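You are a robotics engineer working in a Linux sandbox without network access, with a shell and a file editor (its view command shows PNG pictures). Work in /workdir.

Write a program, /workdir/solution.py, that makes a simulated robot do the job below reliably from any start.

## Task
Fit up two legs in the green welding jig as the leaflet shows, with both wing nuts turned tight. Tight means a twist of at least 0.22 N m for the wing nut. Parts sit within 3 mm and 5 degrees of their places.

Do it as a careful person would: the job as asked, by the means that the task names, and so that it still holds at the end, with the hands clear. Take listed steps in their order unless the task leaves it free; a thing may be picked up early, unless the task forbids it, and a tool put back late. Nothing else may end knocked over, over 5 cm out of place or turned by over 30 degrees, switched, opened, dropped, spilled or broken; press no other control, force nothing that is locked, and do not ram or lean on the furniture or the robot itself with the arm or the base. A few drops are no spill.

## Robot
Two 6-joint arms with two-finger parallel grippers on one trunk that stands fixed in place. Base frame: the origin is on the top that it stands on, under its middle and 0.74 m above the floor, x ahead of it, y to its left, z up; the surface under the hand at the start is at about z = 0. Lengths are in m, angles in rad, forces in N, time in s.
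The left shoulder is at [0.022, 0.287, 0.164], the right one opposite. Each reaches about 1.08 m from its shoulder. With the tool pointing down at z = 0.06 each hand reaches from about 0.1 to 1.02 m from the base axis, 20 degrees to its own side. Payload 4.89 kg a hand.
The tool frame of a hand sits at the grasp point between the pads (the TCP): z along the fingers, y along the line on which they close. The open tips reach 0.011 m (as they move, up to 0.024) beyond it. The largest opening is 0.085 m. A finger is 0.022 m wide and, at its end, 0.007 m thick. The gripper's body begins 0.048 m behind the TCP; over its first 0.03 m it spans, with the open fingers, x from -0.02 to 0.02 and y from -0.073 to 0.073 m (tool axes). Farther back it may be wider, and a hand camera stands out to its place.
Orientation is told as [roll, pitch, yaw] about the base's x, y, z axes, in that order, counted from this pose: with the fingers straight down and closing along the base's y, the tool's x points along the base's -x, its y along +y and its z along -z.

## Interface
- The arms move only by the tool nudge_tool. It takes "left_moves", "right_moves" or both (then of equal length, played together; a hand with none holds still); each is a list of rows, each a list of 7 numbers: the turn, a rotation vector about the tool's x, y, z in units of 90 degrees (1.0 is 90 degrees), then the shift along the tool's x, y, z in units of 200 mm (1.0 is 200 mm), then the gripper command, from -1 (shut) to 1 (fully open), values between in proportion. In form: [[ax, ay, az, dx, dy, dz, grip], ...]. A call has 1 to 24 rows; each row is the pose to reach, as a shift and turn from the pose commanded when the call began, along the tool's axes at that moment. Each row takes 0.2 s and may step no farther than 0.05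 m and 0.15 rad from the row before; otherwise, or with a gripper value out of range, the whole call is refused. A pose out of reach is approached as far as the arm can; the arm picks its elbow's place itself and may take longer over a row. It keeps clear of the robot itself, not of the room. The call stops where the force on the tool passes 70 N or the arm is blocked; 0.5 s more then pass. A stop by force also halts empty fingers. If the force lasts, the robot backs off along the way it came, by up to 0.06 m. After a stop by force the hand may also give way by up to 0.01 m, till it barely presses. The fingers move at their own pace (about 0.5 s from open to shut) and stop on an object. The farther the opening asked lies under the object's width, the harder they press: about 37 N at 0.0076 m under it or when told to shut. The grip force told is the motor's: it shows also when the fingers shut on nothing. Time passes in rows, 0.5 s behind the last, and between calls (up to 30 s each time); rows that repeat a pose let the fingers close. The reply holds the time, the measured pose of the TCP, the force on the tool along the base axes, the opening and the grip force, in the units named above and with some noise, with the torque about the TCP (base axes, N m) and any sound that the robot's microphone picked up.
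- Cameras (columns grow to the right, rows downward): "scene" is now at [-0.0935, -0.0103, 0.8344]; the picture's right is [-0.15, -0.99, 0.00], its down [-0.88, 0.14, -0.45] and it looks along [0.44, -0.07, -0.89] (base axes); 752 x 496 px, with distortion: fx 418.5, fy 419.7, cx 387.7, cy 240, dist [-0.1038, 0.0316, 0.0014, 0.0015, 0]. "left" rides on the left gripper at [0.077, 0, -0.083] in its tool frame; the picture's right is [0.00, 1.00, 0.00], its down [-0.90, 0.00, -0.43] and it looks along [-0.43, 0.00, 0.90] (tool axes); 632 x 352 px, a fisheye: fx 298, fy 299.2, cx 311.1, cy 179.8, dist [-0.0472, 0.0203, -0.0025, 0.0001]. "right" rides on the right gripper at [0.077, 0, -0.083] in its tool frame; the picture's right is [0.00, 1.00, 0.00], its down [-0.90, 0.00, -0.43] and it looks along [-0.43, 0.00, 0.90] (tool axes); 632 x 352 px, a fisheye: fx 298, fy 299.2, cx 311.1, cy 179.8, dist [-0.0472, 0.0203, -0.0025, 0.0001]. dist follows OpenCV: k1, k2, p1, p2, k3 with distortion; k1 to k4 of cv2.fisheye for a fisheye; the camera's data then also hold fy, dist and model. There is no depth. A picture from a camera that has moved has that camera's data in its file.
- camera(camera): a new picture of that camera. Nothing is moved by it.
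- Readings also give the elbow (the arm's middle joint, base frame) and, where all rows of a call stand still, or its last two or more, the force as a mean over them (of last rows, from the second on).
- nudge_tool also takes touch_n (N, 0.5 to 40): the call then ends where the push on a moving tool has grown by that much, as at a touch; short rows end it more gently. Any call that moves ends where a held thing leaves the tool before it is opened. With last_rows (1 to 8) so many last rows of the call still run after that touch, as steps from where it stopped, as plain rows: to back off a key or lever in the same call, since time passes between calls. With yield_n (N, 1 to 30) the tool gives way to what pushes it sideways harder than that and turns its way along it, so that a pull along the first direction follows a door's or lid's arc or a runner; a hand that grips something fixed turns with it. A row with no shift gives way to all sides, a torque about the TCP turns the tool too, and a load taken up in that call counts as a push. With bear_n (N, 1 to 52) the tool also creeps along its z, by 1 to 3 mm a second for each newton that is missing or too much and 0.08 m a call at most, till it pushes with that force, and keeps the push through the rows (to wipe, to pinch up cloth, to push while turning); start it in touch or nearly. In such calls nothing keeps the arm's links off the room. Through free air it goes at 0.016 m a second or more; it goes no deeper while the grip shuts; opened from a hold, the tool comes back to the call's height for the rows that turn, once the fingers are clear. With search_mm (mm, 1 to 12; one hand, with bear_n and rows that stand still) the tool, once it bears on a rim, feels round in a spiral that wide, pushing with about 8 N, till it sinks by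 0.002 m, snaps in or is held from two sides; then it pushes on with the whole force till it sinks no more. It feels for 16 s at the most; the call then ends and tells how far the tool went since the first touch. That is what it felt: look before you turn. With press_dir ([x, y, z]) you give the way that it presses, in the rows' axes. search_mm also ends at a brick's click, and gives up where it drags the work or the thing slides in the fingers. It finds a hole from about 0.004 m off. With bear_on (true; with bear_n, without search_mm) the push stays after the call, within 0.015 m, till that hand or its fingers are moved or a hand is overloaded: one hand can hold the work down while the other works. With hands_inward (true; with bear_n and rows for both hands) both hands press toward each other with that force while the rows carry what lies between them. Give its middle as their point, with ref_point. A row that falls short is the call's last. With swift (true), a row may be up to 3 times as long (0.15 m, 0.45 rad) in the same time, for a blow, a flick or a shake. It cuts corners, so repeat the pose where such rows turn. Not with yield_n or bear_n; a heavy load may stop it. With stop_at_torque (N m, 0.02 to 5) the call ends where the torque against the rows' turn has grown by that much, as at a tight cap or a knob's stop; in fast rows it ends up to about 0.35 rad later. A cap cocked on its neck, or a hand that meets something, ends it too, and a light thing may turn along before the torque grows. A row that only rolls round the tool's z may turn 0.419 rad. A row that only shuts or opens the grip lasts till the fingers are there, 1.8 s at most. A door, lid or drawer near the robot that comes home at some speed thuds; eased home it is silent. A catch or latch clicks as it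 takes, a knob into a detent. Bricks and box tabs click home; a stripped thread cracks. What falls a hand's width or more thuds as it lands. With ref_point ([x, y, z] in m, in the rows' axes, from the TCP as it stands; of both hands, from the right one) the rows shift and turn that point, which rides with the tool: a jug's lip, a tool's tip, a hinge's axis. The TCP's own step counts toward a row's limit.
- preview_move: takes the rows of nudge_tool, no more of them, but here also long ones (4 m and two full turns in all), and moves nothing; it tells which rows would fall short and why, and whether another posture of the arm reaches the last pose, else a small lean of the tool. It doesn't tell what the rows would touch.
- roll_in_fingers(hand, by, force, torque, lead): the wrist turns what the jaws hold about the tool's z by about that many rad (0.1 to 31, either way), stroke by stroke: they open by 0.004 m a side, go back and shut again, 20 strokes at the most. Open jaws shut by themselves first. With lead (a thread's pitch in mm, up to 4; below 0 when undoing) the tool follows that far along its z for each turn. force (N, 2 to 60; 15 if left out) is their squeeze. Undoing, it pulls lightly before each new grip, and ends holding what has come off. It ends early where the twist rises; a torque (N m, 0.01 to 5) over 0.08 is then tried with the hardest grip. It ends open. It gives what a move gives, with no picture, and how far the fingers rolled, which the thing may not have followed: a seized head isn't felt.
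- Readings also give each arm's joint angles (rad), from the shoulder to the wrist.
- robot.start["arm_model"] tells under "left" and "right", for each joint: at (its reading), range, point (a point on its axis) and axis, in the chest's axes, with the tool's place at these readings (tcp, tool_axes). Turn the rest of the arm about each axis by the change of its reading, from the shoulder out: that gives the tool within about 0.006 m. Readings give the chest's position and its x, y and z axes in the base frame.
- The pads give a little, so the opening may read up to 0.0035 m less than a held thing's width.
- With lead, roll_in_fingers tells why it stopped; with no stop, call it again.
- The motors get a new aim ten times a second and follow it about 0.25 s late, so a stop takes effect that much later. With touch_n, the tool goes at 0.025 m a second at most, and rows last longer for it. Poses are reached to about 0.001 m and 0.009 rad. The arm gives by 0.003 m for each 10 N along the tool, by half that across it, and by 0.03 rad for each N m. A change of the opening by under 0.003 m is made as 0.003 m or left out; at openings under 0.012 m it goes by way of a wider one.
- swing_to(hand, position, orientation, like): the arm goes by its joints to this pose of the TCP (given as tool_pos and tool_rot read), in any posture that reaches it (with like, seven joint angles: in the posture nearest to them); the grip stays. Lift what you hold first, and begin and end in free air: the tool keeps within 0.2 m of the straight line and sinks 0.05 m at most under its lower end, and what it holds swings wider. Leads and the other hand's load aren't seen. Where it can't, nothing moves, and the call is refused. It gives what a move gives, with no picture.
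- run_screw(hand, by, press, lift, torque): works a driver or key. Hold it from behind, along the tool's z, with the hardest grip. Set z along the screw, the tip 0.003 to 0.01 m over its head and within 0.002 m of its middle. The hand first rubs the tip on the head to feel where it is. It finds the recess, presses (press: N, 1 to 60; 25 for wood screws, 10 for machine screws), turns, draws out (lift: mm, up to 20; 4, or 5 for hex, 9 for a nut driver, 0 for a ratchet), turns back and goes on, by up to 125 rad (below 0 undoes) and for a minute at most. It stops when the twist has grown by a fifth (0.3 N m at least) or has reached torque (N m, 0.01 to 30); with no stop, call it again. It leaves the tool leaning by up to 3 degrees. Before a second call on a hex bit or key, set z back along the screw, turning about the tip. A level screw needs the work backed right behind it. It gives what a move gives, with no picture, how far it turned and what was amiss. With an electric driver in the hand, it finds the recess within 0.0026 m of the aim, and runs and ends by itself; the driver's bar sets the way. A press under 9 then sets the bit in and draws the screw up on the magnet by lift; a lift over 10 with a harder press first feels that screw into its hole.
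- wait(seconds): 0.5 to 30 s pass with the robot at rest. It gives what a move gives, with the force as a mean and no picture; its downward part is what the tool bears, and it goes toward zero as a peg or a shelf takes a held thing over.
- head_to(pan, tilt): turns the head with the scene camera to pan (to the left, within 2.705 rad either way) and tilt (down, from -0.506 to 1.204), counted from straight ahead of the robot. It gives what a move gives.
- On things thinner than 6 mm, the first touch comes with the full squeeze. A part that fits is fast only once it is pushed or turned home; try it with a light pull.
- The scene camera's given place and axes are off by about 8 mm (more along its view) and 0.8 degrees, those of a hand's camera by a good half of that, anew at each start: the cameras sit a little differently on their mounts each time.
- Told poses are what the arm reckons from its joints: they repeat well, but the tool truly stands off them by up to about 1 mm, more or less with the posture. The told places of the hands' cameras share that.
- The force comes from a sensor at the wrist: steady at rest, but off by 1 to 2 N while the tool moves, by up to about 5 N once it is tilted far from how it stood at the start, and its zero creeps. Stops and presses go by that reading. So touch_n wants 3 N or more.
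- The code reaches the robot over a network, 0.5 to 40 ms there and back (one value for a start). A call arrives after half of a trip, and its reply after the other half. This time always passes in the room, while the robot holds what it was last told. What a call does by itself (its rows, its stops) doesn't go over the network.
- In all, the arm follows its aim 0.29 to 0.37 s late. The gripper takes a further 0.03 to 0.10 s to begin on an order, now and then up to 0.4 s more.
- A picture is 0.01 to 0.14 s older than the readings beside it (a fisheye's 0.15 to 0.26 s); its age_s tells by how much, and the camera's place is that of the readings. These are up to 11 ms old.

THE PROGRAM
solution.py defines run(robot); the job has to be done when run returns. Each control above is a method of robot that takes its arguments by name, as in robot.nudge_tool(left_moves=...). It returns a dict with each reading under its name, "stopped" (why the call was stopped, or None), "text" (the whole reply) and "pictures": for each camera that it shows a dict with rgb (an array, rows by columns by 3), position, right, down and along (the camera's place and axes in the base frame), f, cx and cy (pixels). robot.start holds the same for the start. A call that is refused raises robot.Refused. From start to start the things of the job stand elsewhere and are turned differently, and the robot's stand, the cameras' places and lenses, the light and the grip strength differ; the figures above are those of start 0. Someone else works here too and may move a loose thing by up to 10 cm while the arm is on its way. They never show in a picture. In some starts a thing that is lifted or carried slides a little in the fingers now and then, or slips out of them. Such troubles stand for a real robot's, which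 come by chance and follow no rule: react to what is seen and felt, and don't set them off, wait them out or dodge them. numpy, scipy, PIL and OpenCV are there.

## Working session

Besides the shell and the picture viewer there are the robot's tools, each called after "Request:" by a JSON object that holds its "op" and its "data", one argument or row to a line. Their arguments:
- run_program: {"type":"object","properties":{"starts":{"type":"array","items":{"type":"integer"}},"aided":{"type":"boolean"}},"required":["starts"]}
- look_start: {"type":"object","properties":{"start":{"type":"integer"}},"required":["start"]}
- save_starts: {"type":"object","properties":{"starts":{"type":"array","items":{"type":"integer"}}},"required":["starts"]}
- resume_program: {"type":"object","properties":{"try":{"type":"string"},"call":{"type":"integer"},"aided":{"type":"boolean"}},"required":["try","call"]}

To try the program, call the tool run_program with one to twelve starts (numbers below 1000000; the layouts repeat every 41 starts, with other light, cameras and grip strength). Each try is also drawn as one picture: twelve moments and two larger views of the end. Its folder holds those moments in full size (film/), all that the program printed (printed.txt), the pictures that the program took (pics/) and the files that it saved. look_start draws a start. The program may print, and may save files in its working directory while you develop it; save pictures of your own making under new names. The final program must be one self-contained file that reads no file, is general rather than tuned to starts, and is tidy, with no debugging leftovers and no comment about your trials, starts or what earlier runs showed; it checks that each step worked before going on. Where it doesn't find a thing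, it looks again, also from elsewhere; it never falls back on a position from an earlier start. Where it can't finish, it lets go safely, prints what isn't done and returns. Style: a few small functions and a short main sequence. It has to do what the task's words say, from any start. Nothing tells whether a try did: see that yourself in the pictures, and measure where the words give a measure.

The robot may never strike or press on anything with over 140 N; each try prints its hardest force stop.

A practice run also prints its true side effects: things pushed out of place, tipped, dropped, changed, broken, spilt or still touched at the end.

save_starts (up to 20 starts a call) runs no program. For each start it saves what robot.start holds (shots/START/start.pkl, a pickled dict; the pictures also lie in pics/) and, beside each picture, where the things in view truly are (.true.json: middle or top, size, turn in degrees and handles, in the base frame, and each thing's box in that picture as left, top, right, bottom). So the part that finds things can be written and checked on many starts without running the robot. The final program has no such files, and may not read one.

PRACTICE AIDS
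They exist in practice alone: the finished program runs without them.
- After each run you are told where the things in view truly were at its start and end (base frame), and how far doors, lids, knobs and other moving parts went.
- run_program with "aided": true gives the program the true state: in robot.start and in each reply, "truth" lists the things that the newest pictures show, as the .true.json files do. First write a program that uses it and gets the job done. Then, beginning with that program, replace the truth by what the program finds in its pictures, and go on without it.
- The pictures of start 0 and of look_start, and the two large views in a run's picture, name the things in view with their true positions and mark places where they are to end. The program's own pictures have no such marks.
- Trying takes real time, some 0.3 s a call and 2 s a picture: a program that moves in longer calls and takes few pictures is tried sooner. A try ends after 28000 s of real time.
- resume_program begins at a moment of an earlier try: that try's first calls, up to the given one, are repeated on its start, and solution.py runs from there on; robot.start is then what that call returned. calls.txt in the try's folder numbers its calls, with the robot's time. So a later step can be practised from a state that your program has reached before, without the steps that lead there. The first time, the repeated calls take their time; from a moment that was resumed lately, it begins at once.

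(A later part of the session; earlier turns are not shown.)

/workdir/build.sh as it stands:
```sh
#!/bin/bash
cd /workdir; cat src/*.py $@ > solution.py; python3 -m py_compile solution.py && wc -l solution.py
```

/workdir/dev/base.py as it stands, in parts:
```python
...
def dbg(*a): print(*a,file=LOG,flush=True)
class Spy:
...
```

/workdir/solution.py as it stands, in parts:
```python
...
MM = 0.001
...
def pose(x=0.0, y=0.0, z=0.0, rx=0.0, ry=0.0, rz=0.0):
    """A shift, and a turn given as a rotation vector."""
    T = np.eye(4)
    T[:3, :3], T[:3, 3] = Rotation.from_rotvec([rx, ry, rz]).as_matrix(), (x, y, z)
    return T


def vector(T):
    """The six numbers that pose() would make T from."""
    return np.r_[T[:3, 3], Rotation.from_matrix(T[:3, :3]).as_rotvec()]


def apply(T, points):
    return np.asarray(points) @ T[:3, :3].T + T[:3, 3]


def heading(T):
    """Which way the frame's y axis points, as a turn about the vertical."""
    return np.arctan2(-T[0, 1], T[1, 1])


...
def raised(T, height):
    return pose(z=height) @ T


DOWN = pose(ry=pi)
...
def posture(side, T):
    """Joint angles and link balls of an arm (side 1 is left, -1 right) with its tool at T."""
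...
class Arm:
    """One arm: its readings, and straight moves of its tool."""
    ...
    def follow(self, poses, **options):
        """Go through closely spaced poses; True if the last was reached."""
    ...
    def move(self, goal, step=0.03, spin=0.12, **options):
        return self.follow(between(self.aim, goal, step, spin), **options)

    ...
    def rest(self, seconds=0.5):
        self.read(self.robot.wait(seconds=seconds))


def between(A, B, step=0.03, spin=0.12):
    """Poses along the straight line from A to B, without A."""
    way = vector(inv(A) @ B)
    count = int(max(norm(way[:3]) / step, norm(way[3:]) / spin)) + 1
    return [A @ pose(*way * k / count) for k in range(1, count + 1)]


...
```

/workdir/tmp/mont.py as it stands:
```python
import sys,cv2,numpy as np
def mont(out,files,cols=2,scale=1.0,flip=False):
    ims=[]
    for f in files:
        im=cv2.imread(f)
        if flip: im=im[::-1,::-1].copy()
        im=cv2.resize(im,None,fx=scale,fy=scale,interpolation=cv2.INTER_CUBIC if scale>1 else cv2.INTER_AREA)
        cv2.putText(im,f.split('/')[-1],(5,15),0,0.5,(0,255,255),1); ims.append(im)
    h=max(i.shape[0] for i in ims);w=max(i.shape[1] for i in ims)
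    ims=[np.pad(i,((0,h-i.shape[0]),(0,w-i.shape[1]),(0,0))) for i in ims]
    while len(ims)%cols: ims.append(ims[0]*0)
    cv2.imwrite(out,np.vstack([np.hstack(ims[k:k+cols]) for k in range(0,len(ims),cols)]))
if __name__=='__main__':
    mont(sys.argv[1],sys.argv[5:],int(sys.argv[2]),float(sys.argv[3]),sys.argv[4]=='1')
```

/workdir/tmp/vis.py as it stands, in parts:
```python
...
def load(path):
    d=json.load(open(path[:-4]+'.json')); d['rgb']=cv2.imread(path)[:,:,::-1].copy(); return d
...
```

```bash
cd /workdir
cat > src/b_vis.py <<'E'


# ---------------------------------------------------------------- pictures

GREY, GREEN, RED, WARM = range(4)


class View:
    """A picture with its camera; `error` is how the camera truly sits on its mount."""

    def __init__(self, picture, error=np.eye(4)):
        self.told = pose(*picture["position"])
        axes = np.transpose([picture["right"], picture["down"], picture["along"]])
        self.told[:3, :3] = Rotation.from_matrix(axes).as_matrix()
        self.pose, self.lens = self.told @ error, picture
        r, g, b = cv2.split(cv2.GaussianBlur(picture["rgb"].astype(np.float32), (0, 0), 0.7))
        light = (r + g + b) / 3 + 25
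        self.layers = [np.log(light), (g - (r + b) / 2) / light * 2, (r - g) / light, (r - b) / light]

    def pixels(self, points):
        """Columns and rows of points that are given in the camera's frame."""
        x, y, z = np.moveaxis(points, -1, 0)
        k = self.lens["dist"]
        if self.lens["model"] == "fisheye":
            r = np.hypot(x, y) + 1e-9
            angle = np.minimum(np.arctan2(r, z), 1.4)
            scale = angle * np.polyval([*k[3::-1], 1], angle ** 2) / r
            u, v = x * scale, y * scale
        else:
            x, y = x / z, y / z
            r2 = x * x + y * y
            scale = np.polyval([k[4], k[1], k[0], 1], r2)
            u = x * scale + 2 * k[2] * x * y + k[3] * (r2 + 2 * x * x)
            v = y * scale + 2 * k[3] * x * y + k[2] * (r2 + 2 * y * y)
        return np.stack([u * self.lens["f"] + self.lens["cx"], v * self.lens["fy"] + self.lens["cy"]], -1)

    def shows(self, pixels):
        rows, columns = self.layers[0].shape
        inside = ((pixels > 3) & (pixels < (columns - 4, rows - 4))).all(-1)
        off_middle = norm(pixels - (self.lens["cx"], self.lens["cy"]), axis=-1)
        return inside & ((self.lens["model"] != "fisheye") | (off_middle < 305))

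    def from_above(self, layer, xs, ys, height):
        """A layer as if seen from straight above, for things at this height, and where it is known."""
        x, y = np.meshgrid(xs, ys, indexing="ij")
        pixels = self.pixels(apply(inv(self.pose), np.stack([x, y, np.full_like(x, height)], -1)))
        return cv2.remap(self.layers[layer], pixels.astype(np.float32), None, cv2.INTER_LINEAR), self.shows(pixels)


def outline(corners, layer, facing=0, spacing=3.0, sign=1, closed=True):
    """Edge points along a flat polygon (mm), as rows: point, way along, way out, layer, sign, facing.

    The layer is higher inside the polygon (lower with sign -1). With facing 1 a point counts only from
    a camera on the outer side of its edge, with -1 only from the inner side.
    """
    corners, rows = np.array(corners, float), []
    normal = np.cross(corners, np.roll(corners, -1, 0)).sum(0)
    for a, b in list(zip(corners, np.roll(corners, -1, 0)))[:None if closed else -1]:
        along, count = (b - a) / norm(b - a), max(1, round(norm(b - a) / spacing) - 1)
        out = np.cross(along, normal / norm(normal))
        rows += [[*(a + (b - a) * (k + 1) / (count + 1)) * MM, *along, *out, layer, sign, facing] for k in range(count)]
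    return np.array(rows)


def rectangle(x0, x1, y0, y1, z):
    return [(x0, y0, z), (x1, y0, z), (x1, y1, z), (x0, y1, z)]


def circle(radius, z, x=0, y=0):
    return [(x + radius * np.cos(a), y + radius * np.sin(a), z) for a in np.arange(12) * pi / 6]


def moved(T, edges):
    return np.c_[apply(T, edges[:, :3]), edges[:, 3:6] @ T[:3, :3].T, edges[:, 6:9] @ T[:3, :3].T, edges[:, 9:]]


def nearby_edges(view, edges, reach):
    """For model edges in the camera's frame: where the picture's edges lie, their normals and strengths."""
    points = edges[:, :3]
    at = view.pixels(points)
    along = view.pixels(points + edges[:, 3:6] * 1e-4) - at
    along /= norm(along, axis=1, keepdims=True) + 1e-12
    out = along[:, ::-1] * (1, -1)
    out *= np.sign(((view.pixels(points + edges[:, 6:9] * 1e-4) - at) * out).sum(1))[:, None]
    steps = np.arange(-reach - 1, reach + 1.1, 0.25)
    profile = np.zeros((len(edges), len(steps)))
    for layer, slide in itertools.product(np.unique(edges[:, 9]), (-1, 0, 1)):
        use = edges[:, 9] == layer
        spots = (at + slide * along)[use, None] + out[use, None] * steps[:, None]
        profile[use] += map_coordinates(view.layers[int(layer)], [spots[..., 1], spots[..., 0]], order=1) / 3
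    drop = (profile[:, :-6] - profile[:, 6:]) * edges[:, 10:11]
    best = (drop * (1 - 0.5 * (steps[3:-3] / (reach + 1)) ** 2)).argmax(1)
    strength = drop[np.arange(len(edges)), best] * (best > 0) * (best < drop.shape[1] - 1)
    counts = view.shows(at) & (edges[:, 11] * (points * edges[:, 6:9]).sum(1) <= 0)
    return counts, at + out * steps[best + 3, None], out, np.clip(strength / 0.08 - 0.3, 0, 1) * counts


def fit_edges(views, edges, place, spread, reaches=(6, 3, 2)):
    """Find the numbers n, each within about `spread` of 0, for which place(n, view) lays a model
    on the pictures' edges. Returns them with the share of the model that the pictures bear out."""
    def misses(n, found):
        return [((view.pixels(apply(place(n * spread, view), edges[:, :3])) - at) * out).sum(1) * weight
                for view, (_, at, out, weight) in zip(views, found)]

    def cost(n, found):
        miss = np.concatenate(misses(n, found))
        return np.r_[miss / (1 + (miss / (0.2 * reach)) ** 2) ** 0.4, n]

    n = np.zeros(len(spread))
    for reach in reaches:
        found = [nearby_edges(view, moved(place(n * spread, view), edges), reach) for view in views]
        n = least_squares(cost, n, args=(found,), max_nfev=12).x
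    good = sum((f[3] * (abs(miss) < f[3])).sum() for f, miss in zip(found, misses(n, found)))
    return n * spread, good / max(sum(f[0].sum() for f in found), len(edges) / 3)


def refine(view, edges, T, spread, reaches=(6, 3, 2)):
    """Adjust the pose T of a model to a picture, by about `spread` along and about its own axes."""
    n, support = fit_edges([view], edges, lambda n, v: inv(v.pose) @ T @ pose(*n), np.array(spread), reaches)
    return T @ pose(*n), support


def detect(view, edges, turns, area, cell=2 * MM, most=6):
    """The best matches of a model that rests on the table in area (x0, x1, y0, y1): [(score, pose)]."""
    margin = int(np.hypot(edges[:, 0], edges[:, 1]).max() / cell) + 2
    xs, ys = (np.arange(a - margin * cell, b + margin * cell, cell) for a, b in (area[:2], area[2:]))
    slopes, heights = {}, np.round(edges[:, 2], 3)
    for layer, height in set(zip(edges[:, 9], heights)):
        flat, known = view.from_above(int(layer), xs, ys, height)
        slope = np.stack([cv2.Sobel(flat, -1, 0, 1), cv2.Sobel(flat, -1, 1, 0)]) / 8
        slopes[layer, height] = slope / (norm(slope, axis=0) + 0.02) * cv2.erode(known.astype(np.uint8), None)
    rows, columns = len(xs) - 2 * margin, len(ys) - 2 * margin
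    scores = np.zeros((len(turns), rows, columns), np.float32)
    for score, turn in zip(scores, turns):
        for edge, height in zip(moved(pose(rz=turn), edges), heights):
            i, j = margin + np.round(edge[:2] / cell).astype(int)
            for slope, weight in zip(slopes[edge[9], height], -edge[6:8] * edge[10] / len(edges)):
                cv2.scaleAdd(slope[i:i + rows, j:j + columns], weight, score, score)
    best = scores.max(0)
    peaks = np.argwhere((best == cv2.dilate(best, np.ones((11, 11)))) & (best > 0.2))
    return sorted(((best[i, j], pose(xs[i + margin], ys[j + margin], rz=turns[scores[:, i, j].argmax()]))
                   for i, j in peaks), key=lambda match: -match[0])[:most]
E
cat > src/d_model.py <<'E'


# ---------------------------------------------------------------- the jig and its parts

def jig_edges():
    edges = [outline(rectangle(-77.3, 77.3, -154.8, 154.8, 12), GREEN, -1, 8)]
    for s in (1, -1):
        edges += [outline(rectangle(-13.5, 24.5, 58 * s, 96 * s, 24), RED, -1, 4),
                  outline(rectangle(-45, -25.5, 31.8 * s, 48.3 * s, 24), RED, 0, 5),
                  outline(rectangle(34.4, 50.7, 107.6 * s, 127 * s, 24), RED, 0, 5)]
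    return np.vstack(edges)


JIG_EDGES = jig_edges()
E
cat > dev/e2.py <<'E'
def run(robot):
    robot=Spy(robot)
    arms=[Arm(robot,'left'),Arm(robot,'right')]
    log=[]
    def shot(a,tag):
        a.rest(); p=robot.camera(camera=a.name)['pictures'][a.name]; log.append((tag,a.name,a.tool,a.gap,p))
    def swing(a,goal):
        q0,q1=posture(a.side,a.aim)[0][5],posture(a.side,goal)[0][5]
        mid=pose(*(a.aim[:3,3]+goal[:3,3])/2)@DOWN
        mid=mid@pose(rz=-a.side*((q0+q1)/2-posture(a.side,mid)[0][5]))
        a.follow(between(a.aim,mid)+between(mid,goal))
    for a in arms:
        a.move(raised(a.aim,.37-a.aim[2,3])); a.opening=0; a.move(pose(.42,.47*a.side,.37)@DOWN)
    log.append(('scene','scene',None,0,robot.camera(camera='scene')['pictures']['scene']))
    m=detect(View(log[-1][-1]),JIG_EDGES[::2],np.radians(np.arange(-40,41,4)),(.2,.5,-.2,.2),4*MM); dbg([(s,vector(T)) for s,T in m])
    jig=m[0][1]
    for a in arms:
        s=a.side
        for x,y,z,yaw,pitch in [(.42,.3,.33,0,.2),(.36,.2,.3,1.57,0),(.33,.15,.3,2.2,0.0),(.3,.05,.3,1.0,.0),(.3,.0,.3,0,0),(.3,0.05,.3,-1.57,0),(.36,.3,.3,-2.2,0)]:
            swing(a,pose(x,y*s,z,rz=yaw*s)@pose(ry=pitch)@DOWN); shot(a,'survey')
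        swing(a,jig@pose(0,.02*s,.3,rz=-1.57*s)@DOWN)
        for x,y,z,yaw,pitch in [(0,-.03,.18,-1.57,0),(0.0,0,.17,0,0),(0.0,0,.11,0,0.2),(0,.03,.18,1.57,0)]:
            swing(a,jig@pose(x,y*s,z,rz=yaw*s)@pose(ry=pitch)@DOWN); shot(a,'jig')
        a.move(raised(a.aim,.15)); swing(a,pose(.42,.47*s,.37)@DOWN)
    pickle.dump((log,jig,robot.start['truth']),open('log.pkl','wb'))
E
./build.sh dev/base.py dev/e2.py; cd tmp; python3 - <<'E'
import sys,time; sys.path.insert(0,'/workdir')
from solution import *
for s in range(41):
    d=pickle.load(open(f'../shots/{s}/start.pkl','rb')); v=View(d['pictures']['scene']); t=time.time()
    m=detect(v,JIG_EDGES[::2],np.radians(np.arange(-40,41,4)),(.2,.5,-.2,.2),4*MM)
    T,sup=refine(v,JIG_EDGES,m[0][1],[.01,.01,.005,.01,.01,.05],(3,2))
    print(s,[round(float(x[0]),2) for x in m[:2]],vector(T)[[0,1,5]].round(3),round(sup,2),round(time.time()-t,1),end=' | ' if s%2==0 else '\n')
E
```

```text
363 solution.py
0 [0.79, 0.34] [ 0.331 -0.057  0.007] 0.85 0.1 | 1 [0.81, 0.3] [0.276 0.009 0.012] 0.92 0.1
2 [0.82, 0.27] [ 0.322  0.063 -0.005] 0.87 0.1 | 3 [0.8, 0.3] [ 0.332 -0.046  0.003] 0.91 0.1
4 [0.78, 0.32] [ 0.332 -0.042 -0.003] 0.92 0.1 | 5 [0.8, 0.35] [ 0.283 -0.096  0.011] 0.91 0.1
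6 [0.79, 0.28] [ 0.319  0.052 -0.008] 0.92 0.1 | 7 [0.79, 0.29] [0.283 0.013 0.004] 0.89 0.1
8 [0.73, 0.29] [ 0.329 -0.005 -0.007] 0.87 0.1 | 9 [0.8, 0.32] [ 0.331 -0.135 -0.001] 0.9 0.1
10 [0.81, 0.31] [ 0.341 -0.052  0.003] 0.93 0.1 | 11 [0.75, 0.28] [0.338 0.048 0.008] 0.89 0.1
12 [0.71, 0.3] [0.34  0.156 0.009] 0.82 0.1 | 13 [0.71, 0.25] [ 0.349  0.056 -0.003] 0.88 0.1
14 [0.77, 0.33] [ 0.282 -0.103 -0.009] 0.89 0.1 | 15 [0.76, 0.3] [ 0.333 -0.052  0.005] 0.88 0.1
16 [0.71, 0.29] [ 0.246 -0.042  0.009] 0.69 0.0 | 17 [0.82, 0.32] [ 0.317 -0.051 -0.   ] 0.85 0.1
18 [0.77, 0.27] [ 0.334 -0.055 -0.005] 0.86 0.1 | 19 [0.74, 0.31] [ 0.347 -0.004  0.009] 0.83 0.1
20 [0.75, 0.32] [0.34  0.008 0.023] 0.9 0.1 | 21 [0.81, 0.33] [ 0.321 -0.043 -0.012] 0.9 0.1
22 [0.77, 0.3] [ 0.331 -0.09   0.014] 0.89 0.1 | 23 [0.74, 0.33] [ 0.349 -0.055 -0.017] 0.85 0.1
24 [0.79, 0.34] [ 0.333 -0.051  0.005] 0.89 0.1 | 25 [0.83, 0.35] [ 0.339 -0.05  -0.001] 0.84 0.1
26 [0.81, 0.31] [0.342 0.046 0.004] 0.89 0.1 | 27 [0.81, 0.33] [ 0.252 -0.096  0.003] 0.92 0.1
28 [0.77, 0.3] [ 0.327 -0.049 -0.001] 0.88 0.1 | 29 [0.79, 0.31] [ 0.347 -0.043  0.002] 0.92 0.1
30 [0.79, 0.33] [ 0.332 -0.042 -0.006] 0.9 0.1 | 31 [0.77, 0.32] [0.33  0.037 0.005] 0.89 0.1
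32 [0.77, 0.34] [ 0.344 -0.079 -0.004] 0.91 0.1 | 33 [0.82, 0.33] [ 0.333 -0.041  0.002] 0.91 0.1
34 [0.71, 0.29] [ 0.244 -0.054 -0.002] 0.68 0.1 | 35 [0.67, 0.27] [ 0.35  -0.037  0.006] 0.83 0.0
36 [0.8, 0.3] [ 0.322 -0.048  0.01 ] 0.88 0.1 | 37 [0.85, 0.31] [ 0.226 -0.057 -0.007] 0.89 0.1
38 [0.82, 0.32] [0.333 0.044 0.003] 0.89 0.1 | 39 [0.81, 0.28] [ 0.331  0.069 -0.003] 0.92 0.1
40 [0.72, 0.34] [ 0.338 -0.004  0.005] 0.81 0.1 | 
```

Request:
{"op": "run_program", "data": {
  "starts": [1,5,6,7,9,12,16,27],
  "aided": true
}}

```text
start 1: the program ran to its end; ended at 107 s after 77 calls; force stops 0; side effects: none; picture: runs/009_start1/film.png
truly, at the start (base frame, m): fixing plate middle [0.386, 0.35, 0.02], turned -100.0 degrees; short bar middle [0.352, 0.177, 0.008], turned -111.0 degrees; long bar middle [0.391, -0.25, 0.065], turned -89.0 degrees; clamp bridge middle [0.082, -0.159, 0.01], turned -75.0 degrees; fixing plate middle [0.371, 0.261, 0.02], turned -100.0 degrees; short bar middle [0.104, 0.249, 0.008], turned -53.0 degrees; short bar middle [0.247, 0.22, 0.008], turned -54.0 degrees; long bar middle [0.392, -0.31, 0.065], turned -89.0 degrees; clamp bridge middle [0.277, -0.298, 0.01], turned 154.0 degrees; wing nut middle [0.179, -0.351, 0.009], turned -20.0 degrees; wing nut middle [0.158, -0.238, 0.009], turned 101.0 degrees; leaflet middle [0.565, 0.051, 0.133], turned -86.0 degrees; post block middle [0.391, -0.28, 0.014], turned -89.0 degrees; plate stand middle [0.379, 0.305, 0.012], turned -100.0 degrees
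truly, at the end (base frame, m): fixing plate middle [0.386, 0.35, 0.02], turned -100.0 degrees; short bar middle [0.352, 0.177, 0.008], turned -111.0 degrees; long bar middle [0.391, -0.25, 0.065], turned -89.0 degrees; clamp bridge middle [0.082, -0.159, 0.01], turned -75.0 degrees; fixing plate middle [0.371, 0.261, 0.02], turned -100.0 degrees; short bar middle [0.104, 0.249, 0.008], turned -53.0 degrees; short bar middle [0.247, 0.22, 0.008], turned -54.0 degrees; long bar middle [0.392, -0.31, 0.065], turned -89.0 degrees; clamp bridge middle [0.277, -0.298, 0.01], turned 154.0 degrees; wing nut middle [0.179, -0.351, 0.009], turned -20.0 degrees; wing nut middle [0.158, -0.238, 0.009], turned 101.0 degrees; plate stand middle [0.379, 0.305, 0.012], turned -100.0 degrees; post block middle [0.391, -0.28, 0.014], turned -89.0 degrees

start 5: the program ran to its end; ended at 107 s after 77 calls; force stops 0; side effects: none; picture: runs/009_start5/film.png
truly, at the start (base frame, m): fixing plate middle [0.321, 0.266, 0.02], turned -75.0 degrees; short bar middle [0.121, 0.178, 0.008], turned -69.0 degrees; short bar middle [0.223, 0.215, 0.008], turned -93.0 degrees; long bar middle [0.424, -0.246, 0.065], turned -107.0 degrees; clamp bridge middle [0.144, -0.178, 0.01], turned -161.0 degrees; fixing plate middle [0.344, 0.179, 0.02], turned -75.0 degrees; short bar middle [0.134, 0.057, 0.008], turned -104.0 degrees; short bar middle [0.148, -0.027, 0.008], turned -108.0 degrees; long bar middle [0.407, -0.303, 0.065], turned -107.0 degrees; clamp bridge middle [0.221, -0.413, 0.01], turned 99.0 degrees; wing nut middle [0.155, -0.244, 0.009], turned 141.0 degrees; wing nut middle [0.17, -0.305, 0.009], turned -139.0 degrees; leaflet middle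 [0.578, -0.142, 0.133], turned -89.0 degrees; post block middle [0.416, -0.275, 0.014], turned -107.0 degrees; plate stand middle [0.333, 0.222, 0.012], turned -75.0 degrees
truly, at the end (base frame, m): fixing plate middle [0.321, 0.266, 0.02], turned -75.0 degrees; short bar middle [0.121, 0.178, 0.008], turned -69.0 degrees; short bar middle [0.223, 0.215, 0.008], turned -93.0 degrees; long bar middle [0.424, -0.246, 0.065], turned -107.0 degrees; clamp bridge middle [0.144, -0.178, 0.01], turned -161.0 degrees; fixing plate middle [0.344, 0.179, 0.02], turned -75.0 degrees; short bar middle [0.134, 0.057, 0.008], turned -104.0 degrees; short bar middle [0.148, -0.027, 0.008], turned -108.0 degrees; long bar middle [0.407, -0.303, 0.065], turned -107.0 degrees; clamp bridge middle [0.221, -0.413, 0.01], turned 99.0 degrees; wing nut middle [0.155, -0.244, 0.009], turned 141.0 degrees; wing nut middle [0.17, -0.305, 0.009], turned -139.0 degrees; post block middle [0.416, -0.275, 0.014], turned -107.0 degrees

start 6: the program ran to its end; ended at 107 s after 77 calls; force stops 0; side effects: none; picture: runs/009_start6/film.png
truly, at the start (base frame, m): fixing plate middle [0.408, 0.409, 0.02], turned -98.0 degrees; short bar middle [0.148, 0.302, 0.008], turned -126.0 degrees; short bar middle [0.186, 0.364, 0.008], turned -80.0 degrees; long bar middle [0.317, -0.168, 0.065], turned -109.0 degrees; clamp bridge middle [0.16, -0.115, 0.01], turned -66.0 degrees; fixing plate middle [0.396, 0.32, 0.02], turned -98.0 degrees; short bar middle [0.304, 0.296, 0.008], turned -103.0 degrees; short bar middle [0.199, 0.187, 0.008], turned -59.0 degrees; long bar middle [0.297, -0.225, 0.065], turned -109.0 degrees; clamp bridge middle [0.472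, 0.115, 0.01], turned 140.0 degrees; wing nut middle [0.211, 0.057, 0.009], turned 24.0 degrees; wing nut middle [0.385, -0.401, 0.009], turned 33.0 degrees; leaflet middle [0.652, 0.098, 0.133], turned -94.0 degrees; plate stand middle [0.402, 0.365, 0.012], turned -98.0 degrees; post block middle [0.307, -0.197, 0.014], turned -109.0 degrees
truly, at the end (base frame, m): fixing plate middle [0.408, 0.409, 0.02], turned -98.0 degrees; short bar middle [0.148, 0.302, 0.008], turned -126.0 degrees; long bar middle [0.317, -0.168, 0.065], turned -109.0 degrees; clamp bridge middle [0.16, -0.115, 0.01], turned -66.0 degrees; fixing plate middle [0.396, 0.32, 0.02], turned -98.0 degrees; short bar middle [0.304, 0.296, 0.008], turned -103.0 degrees; short bar middle [0.199, 0.187, 0.008], turned -59.0 degrees; long bar middle [0.297, -0.225, 0.065], turned -109.0 degrees; clamp bridge middle [0.472, 0.115, 0.01], turned 140.0 degrees; wing nut middle [0.211, 0.057, 0.009], turned 24.0 degrees; wing nut middle [0.385, -0.401, 0.009], turned 33.0 degrees; plate stand middle [0.402, 0.365, 0.012], turned -98.0 degrees

start 7: the program ran to its end; ended at 104 s after 77 calls; force stops 0; side effects: none; picture: runs/009_start7/film.png
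truly, at the start (base frame, m): fixing plate middle [0.366, 0.266, 0.02], turned -57.0 degrees; short bar middle [0.192, 0.404, 0.008], turned -94.0 degrees; short bar middle [0.141, 0.326, 0.008], turned -81.0 degrees; long bar middle [0.366, -0.264, 0.065], turned -101.0 degrees; clamp bridge middle [0.226, -0.206, 0.01], turned 158.0 degrees; fixing plate middle [0.414, 0.19, 0.02], turned -57.0 degrees; short bar middle [0.11, 0.233, 0.008], turned -104.0 degrees; short bar middle [0.234, 0.239, 0.008], turned -95.0 degrees; long bar middle [0.355, -0.323, 0.065], turned -101.0 degrees; clamp bridge middle [0.165, 0.021, 0.01], turned -19.0 degrees; wing nut middle [0.078, -0.165, 0.009], turned -11.0 degrees; wing nut middle [0.169, -0.386, 0.009], turned 178.0 degrees; leaflet middle [0.592, -0.045, 0.133], turned -90.0 degrees; plate stand middle [0.39, 0.228, 0.012], turned -57.0 degrees; post block middle [0.36, -0.294, 0.014], turned -101.0 degrees
truly, at the end (base frame, m): fixing plate middle [0.366, 0.266, 0.02], turned -57.0 degrees; short bar middle [0.141, 0.326, 0.008], turned -81.0 degrees; long bar middle [0.366, -0.264, 0.065], turned -101.0 degrees; clamp bridge middle [0.226, -0.206, 0.01], turned 158.0 degrees; fixing plate middle [0.414, 0.19, 0.02], turned -57.0 degrees; short bar middle [0.11, 0.233, 0.008], turned -104.0 degrees; short bar middle [0.234, 0.239, 0.008], turned -95.0 degrees; long bar middle [0.355, -0.323, 0.065], turned -101.0 degrees; clamp bridge middle [0.165, 0.021, 0.01], turned -19.0 degrees; wing nut middle [0.078, -0.165, 0.009], turned -11.0 degrees; wing nut middle [0.169, -0.386, 0.009], turned 178.0 degrees; post block middle [0.36, -0.294, 0.014], turned -101.0 degrees; plate stand middle [0.39, 0.228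, 0.012], turned -57.0 degrees

start 9: the program ran to its end; ended at 106 s after 77 calls; force stops 0; side effects: none; picture: runs/009_start9/film.png
truly, at the start (base frame, m): fixing plate middle [0.47, 0.151, 0.02], turned -75.0 degrees; short bar middle [0.284, 0.26, 0.008], turned -93.0 degrees; short bar middle [0.299, 0.191, 0.008], turned -105.0 degrees; long bar middle [0.496, -0.249, 0.065], turned -88.0 degrees; clamp bridge middle [0.309, -0.396, 0.01], turned 30.0 degrees; fixing plate middle [0.493, 0.064, 0.02], turned -75.0 degrees; short bar middle [0.29, 0.135, 0.008], turned -69.0 degrees; short bar middle [0.363, 0.069, 0.008], turned -62.0 degrees; long bar middle [0.498, -0.309, 0.065], turned -88.0 degrees; clamp bridge middle [0.148, -0.161, 0.01], turned -75.0 degrees; wing nut middle [0.473, -0.392, 0.009], turned 78.0 degrees; post block middle [0.497, -0.279, 0.014], turned -88.0 degrees; leaflet middle [0.658, -0.156, 0.133], turned -89.0 degrees; plate stand middle [0.481, 0.108, 0.012], turned -75.0 degrees
truly, at the end (base frame, m): fixing plate middle [0.47, 0.151, 0.02], turned -75.0 degrees; short bar middle [0.284, 0.26, 0.008], turned -93.0 degrees; short bar middle [0.299, 0.191, 0.008], turned -105.0 degrees; long bar middle [0.496, -0.249, 0.065], turned -88.0 degrees; clamp bridge middle [0.309, -0.396, 0.01], turned 30.0 degrees; fixing plate middle [0.493, 0.064, 0.02], turned -75.0 degrees; short bar middle [0.29, 0.135, 0.008], turned -69.0 degrees; short bar middle [0.363, 0.069, 0.008], turned -62.0 degrees; long bar middle [0.498, -0.309, 0.065], turned -88.0 degrees; clamp bridge middle [0.148, -0.161, 0.01], turned -75.0 degrees; wing nut middle [0.155, -0.508, 0.009], turned 27.0 degrees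; wing nut middle [0.473, -0.392, 0.009], turned 78.0 degrees; post block middle [0.497, -0.279, 0.014], turned -88.0 degrees

start 12: the program ran to its end; ended at 108 s after 77 calls; force stops 0; side effects: none; picture: runs/009_start12/film.png
truly, at the start (base frame, m): fixing plate middle [0.356, 0.442, 0.02], turned -92.0 degrees; short bar middle [0.171, 0.501, 0.008], turned -94.0 degrees; short bar middle [0.378, 0.51, 0.008], turned -69.0 degrees; long bar middle [0.348, -0.078, 0.065], turned -88.0 degrees; clamp bridge middle [0.461, 0.089, 0.01], turned -85.0 degrees; fixing plate middle [0.353, 0.352, 0.02], turned -92.0 degrees; short bar middle [0.163, 0.288, 0.008], turned -97.0 degrees; short bar middle [0.155, 0.227, 0.008], turned -96.0 degrees; long bar middle [0.35, -0.138, 0.065], turned -88.0 degrees; clamp bridge middle [0.541, -0.159, 0.01], turned -9.0 degrees; wing nut middle [0.248, 0.009, 0.008], turned -91.0 degrees; wing nut middle [0.112, -0.173, 0.009], turned -62.0 degrees; plate stand middle [0.355, 0.397, 0.012], turned -92.0 degrees; leaflet middle [0.626, 0.259, 0.133], turned -100.0 degrees; post block middle [0.349, -0.108, 0.014], turned -88.0 degrees
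truly, at the end (base frame, m): fixing plate middle [0.356, 0.442, 0.02], turned -92.0 degrees; short bar middle [0.378, 0.51, 0.008], turned -69.0 degrees; long bar middle [0.348, -0.078, 0.065], turned -88.0 degrees; clamp bridge middle [0.461, 0.089, 0.01], turned -85.0 degrees; fixing plate middle [0.353, 0.352, 0.02], turned -92.0 degrees; short bar middle [0.163, 0.288, 0.008], turned -97.0 degrees; short bar middle [0.155, 0.227, 0.008], turned -96.0 degrees; long bar middle [0.35, -0.138, 0.065], turned -88.0 degrees; clamp bridge middle [0.541, -0.159, 0.01], turned -9.0 degrees; wing nut middle [0.248, 0.009, 0.008], turned -91.0 degrees; wing nut middle [0.112, -0.173, 0.009], turned -62.0 degrees; plate stand middle [0.355, 0.397, 0.012], turned -92.0 degrees; leaflet middle [0.626, 0.259, 0.133], turned -100.0 degrees

start 16: the program ran to its end; ended at 109 s after 77 calls; force stops 0; side effects: none; picture: runs/009_start16/film.png
truly, at the start (base frame, m): fixing plate middle [0.306, 0.249, 0.02], turned -89.0 degrees; short bar middle [0.264, 0.364, 0.008], turned -94.0 degrees; short bar middle [0.084, 0.272, 0.008], turned -58.0 degrees; long bar middle [0.261, -0.341, 0.065], turned -66.0 degrees; clamp bridge middle [0.185, -0.254, 0.01], turned -176.0 degrees; fixing plate middle [0.307, 0.159, 0.02], turned -89.0 degrees; short bar middle [0.068, 0.148, 0.008], turned -79.0 degrees; short bar middle [0.085, 0.061, 0.008], turned -58.0 degrees; long bar middle [0.285, -0.396, 0.065], turned -66.0 degrees; clamp bridge middle [0.089, -0.099, 0.01], turned 81.0 degrees; wing nut middle [0.14, -0.306, 0.009], turned 161.0 degrees; wing nut middle [0.203, -0.474, 0.009], turned -128.0 degrees; leaflet middle [0.543, 0.064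, 0.133], turned -87.0 degrees; plate stand middle [0.306, 0.204, 0.012], turned -89.0 degrees; post block middle [0.273, -0.369, 0.014], turned -66.0 degrees
truly, at the end (base frame, m): fixing plate middle [0.306, 0.249, 0.02], turned -89.0 degrees; short bar middle [0.264, 0.364, 0.008], turned -94.0 degrees; short bar middle [0.084, 0.272, 0.008], turned -58.0 degrees; long bar middle [0.261, -0.341, 0.065], turned -66.0 degrees; clamp bridge middle [0.185, -0.254, 0.01], turned -176.0 degrees; fixing plate middle [0.307, 0.159, 0.02], turned -89.0 degrees; short bar middle [0.068, 0.148, 0.008], turned -79.0 degrees; short bar middle [0.085, 0.061, 0.008], turned -58.0 degrees; long bar middle [0.285, -0.396, 0.065], turned -66.0 degrees; clamp bridge middle [0.089, -0.099, 0.01], turned 81.0 degrees; wing nut middle [0.14, -0.306, 0.009], turned 161.0 degrees; wing nut middle [0.203, -0.474, 0.009], turned -128.0 degrees; post block middle [0.273, -0.369, 0.014], turned -66.0 degrees

start 27: the program ran to its end; ended at 110 s after 77 calls; force stops 0; side effects: none; picture: runs/009_start27/film.png
truly, at the start (base frame, m): fixing plate middle [0.325, 0.193, 0.02], turned -72.0 degrees; short bar middle [0.047, 0.141, 0.008], turned -76.0 degrees; short bar middle [0.049, 0.195, 0.008], turned -109.0 degrees; long bar middle [0.371, -0.24, 0.065], turned -84.0 degrees; clamp bridge middle [0.287, -0.478, 0.01], turned 78.0 degrees; fixing plate middle [0.353, 0.108, 0.02], turned -72.0 degrees; short bar middle [0.152, 0.143, 0.008], turned -84.0 degrees; short bar middle [0.093, 0.042, 0.008], turned -95.0 degrees; long bar middle [0.377, -0.3, 0.065], turned -84.0 degrees; clamp bridge middle [0.215, -0.338, 0.01], turned 143.0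 degrees; wing nut middle [0.219, -0.522, 0.009], turned 49.0 degrees; wing nut middle [0.356, -0.408, 0.009], turned 65.0 degrees; leaflet middle [0.531, 0.001, 0.133], turned -92.0 degrees; plate stand middle [0.339, 0.15, 0.012], turned -72.0 degrees
truly, at the end (base frame, m): fixing plate middle [0.325, 0.193, 0.02], turned -72.0 degrees; short bar middle [0.047, 0.141, 0.008], turned -76.0 degrees; short bar middle [0.049, 0.195, 0.008], turned -109.0 degrees; long bar middle [0.371, -0.24, 0.065], turned -84.0 degrees; clamp bridge middle [0.287, -0.478, 0.01], turned 78.0 degrees; fixing plate middle [0.353, 0.108, 0.02], turned -72.0 degrees; short bar middle [0.152, 0.143, 0.008], turned -84.0 degrees; short bar middle [0.093, 0.042, 0.008], turned -95.0 degrees; long bar middle [0.377, -0.3, 0.065], turned -84.0 degrees; clamp bridge middle [0.215, -0.338, 0.01], turned 143.0 degrees; wing nut middle [0.219, -0.522, 0.009], turned 49.0 degrees; wing nut middle [0.356, -0.408, 0.009], turned 65.0 degrees; post block middle [0.374, -0.27, 0.014], turned -84.0 degrees
```

```bash
cd /workdir
grep -l "short\|stopped" runs/009*/dev.txt | head -1; grep -h "short\|stopped" runs/009*/dev.txt | cut -c100-400 | head -5; cat > tmp/calib.py <<'E'
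import sys,time,os,glob; sys.path.insert(0,'/workdir'); os.chdir('/workdir/tmp')
from solution import *
out={}
for f in sorted(glob.glob('../runs/009_start*/log.pkl')):
    log,jig,truth=pickle.load(open(f,'rb'))
    for side in('left','right'):
        t=time.time()
        views=[View(l[4]) for l in log if l[0]=='jig' and l[1]==side]
        v=views[1]; m=detect(v,JIG_EDGES[::2],heading(jig)+np.radians(np.arange(-4,5,1)),(jig[0,3]-.03,jig[0,3]+.03,jig[1,3]-.03,jig[1,3]+.03),1*MM)
        J=m[0][1]
        place=lambda n,v: inv(v.told@pose(*n[:6]))@J@pose(n[6],n[7],rz=n[8])
        n,sup=fit_edges(views,JIG_EDGES,place,np.array([.003]*3+[.008]*3+[.005,.005,.02]),(12,6,3,2))
        Jf=J@pose(n[6],n[7],rz=n[8]); E=pose(*n[:6])
        per=[vector(inv(Jf)@refine(View(v.lens,E),JIG_EDGES,Jf,[.002]*3+[1e-4,1e-4,.01],(3,2))[0])[:3]*1000 for v in views]
        print(f[8:19],side,(n[:6]*1000).round(1),(vector(Jf)[[0,1,5]]*1000).round(1),round(sup,2),np.abs(per).max(0).round(2),round(time.time()-t,1))
        out[f,side]=(E,Jf)
pickle.dump(out,open('calib.pkl','wb'))
E
python3 tmp/calib.py; python3 tmp/mont.py tmp/a.png 3 1.0 1 $(ls runs/009_start1/pics/*_left.png | tail -n +2) $(ls runs/009_start1/pics/*scene.png | tail -1)
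```

```text
009_start1/ left [ 0.6  3.5 -0.9  3.7 -6.   2. ] [286.7   0.2  -5.3] 0.7 [0.79 0.85 1.24] 0.5
009_start1/ right [ 5.4  6.5  1.8  3.  -4.8 -1.5] [286.    0.4  -0.6] 0.72 [0.75 0.89 1.21] 0.4
009_start12 left [ 1.3  3.7 -0.3 -1.5  3.  -1. ] [337.9 148.9   5.2] 0.71 [0.06 0.55 0.92] 0.5
009_start12 right [ 1.1  1.2 -9.7  2.1 12.5  0.7] [337.  148.5  -1.4] 0.72 [0.22 0.6  0.75] 0.4
009_start16 left [ 1.   4.   7.6  4.2  1.2 -3.1] [238.3 -50.6   1.9] 0.71 [0.32 0.57 1.24] 0.4
009_start16 right [-0.9  2.3  4.7  2.3 -0.2  1.9] [238.7 -50.   -5.7] 0.74 [0.13 0.48 0.78] 0.4
009_start27 left [-2.8  1.2  0.8  1.9 -0.7  0.4] [237.8 -99.9 -10.2] 0.74 [0.14 0.83 0.89] 0.4
009_start27 right [ 0.6  3.2  6.8 -2.4  5.  -1.6] [ 238.6 -100.3    4.4] 0.72 [0.11 0.35 0.62] 0.3
009_start5/ left [ 0.9  1.4 -1.2 -5.4  4.  -1. ] [287.1 -99.9   3.2] 0.74 [0.4  0.81 1.3 ] 0.4
009_start5/ right [ 2.3 -1.8 -2.9  1.2  0.5 -2.6] [ 287.3 -101.3   -0.3] 0.75 [0.65 0.96 1.28] 0.4
009_start6/ left [-0.3  1.  -4.3 -3.6  2.7  9. ] [337.9  49.2  -0.7] 0.71 [0.37 0.93 1.33] 0.4
009_start6/ right [-1.8  2.8 -5.5 -9.2  5.4  2.1] [337.4  47.1  -0.8] 0.68 [0.21 0.7  1.05] 0.3
009_start7/ left [ 3.8 -0.7  0.6  0.9  1.1  4.4] [286.5   0.3   1.9] 0.74 [0.32 0.29 0.8 ] 0.4
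009_start7/ right [ 2.9 -1.1 -0.4  0.1 -2.2 -0.9] [287.4   0.1  -3. ] 0.74 [0.54 0.5  0.9 ] 0.4
009_start9/ left [ 2.1  1.3  0.7  0.5 -0.9 -4. ] [ 336.6 -149.8   -2.4] 0.74 [0.29 0.33 0.83] 0.4
009_start9/ right [ 6.1 -2.9 -0.5  9.8  0.   0.9] [ 337.7 -149.1   -1.9] 0.74 [0.37 0.45 0.74] 0.4
```

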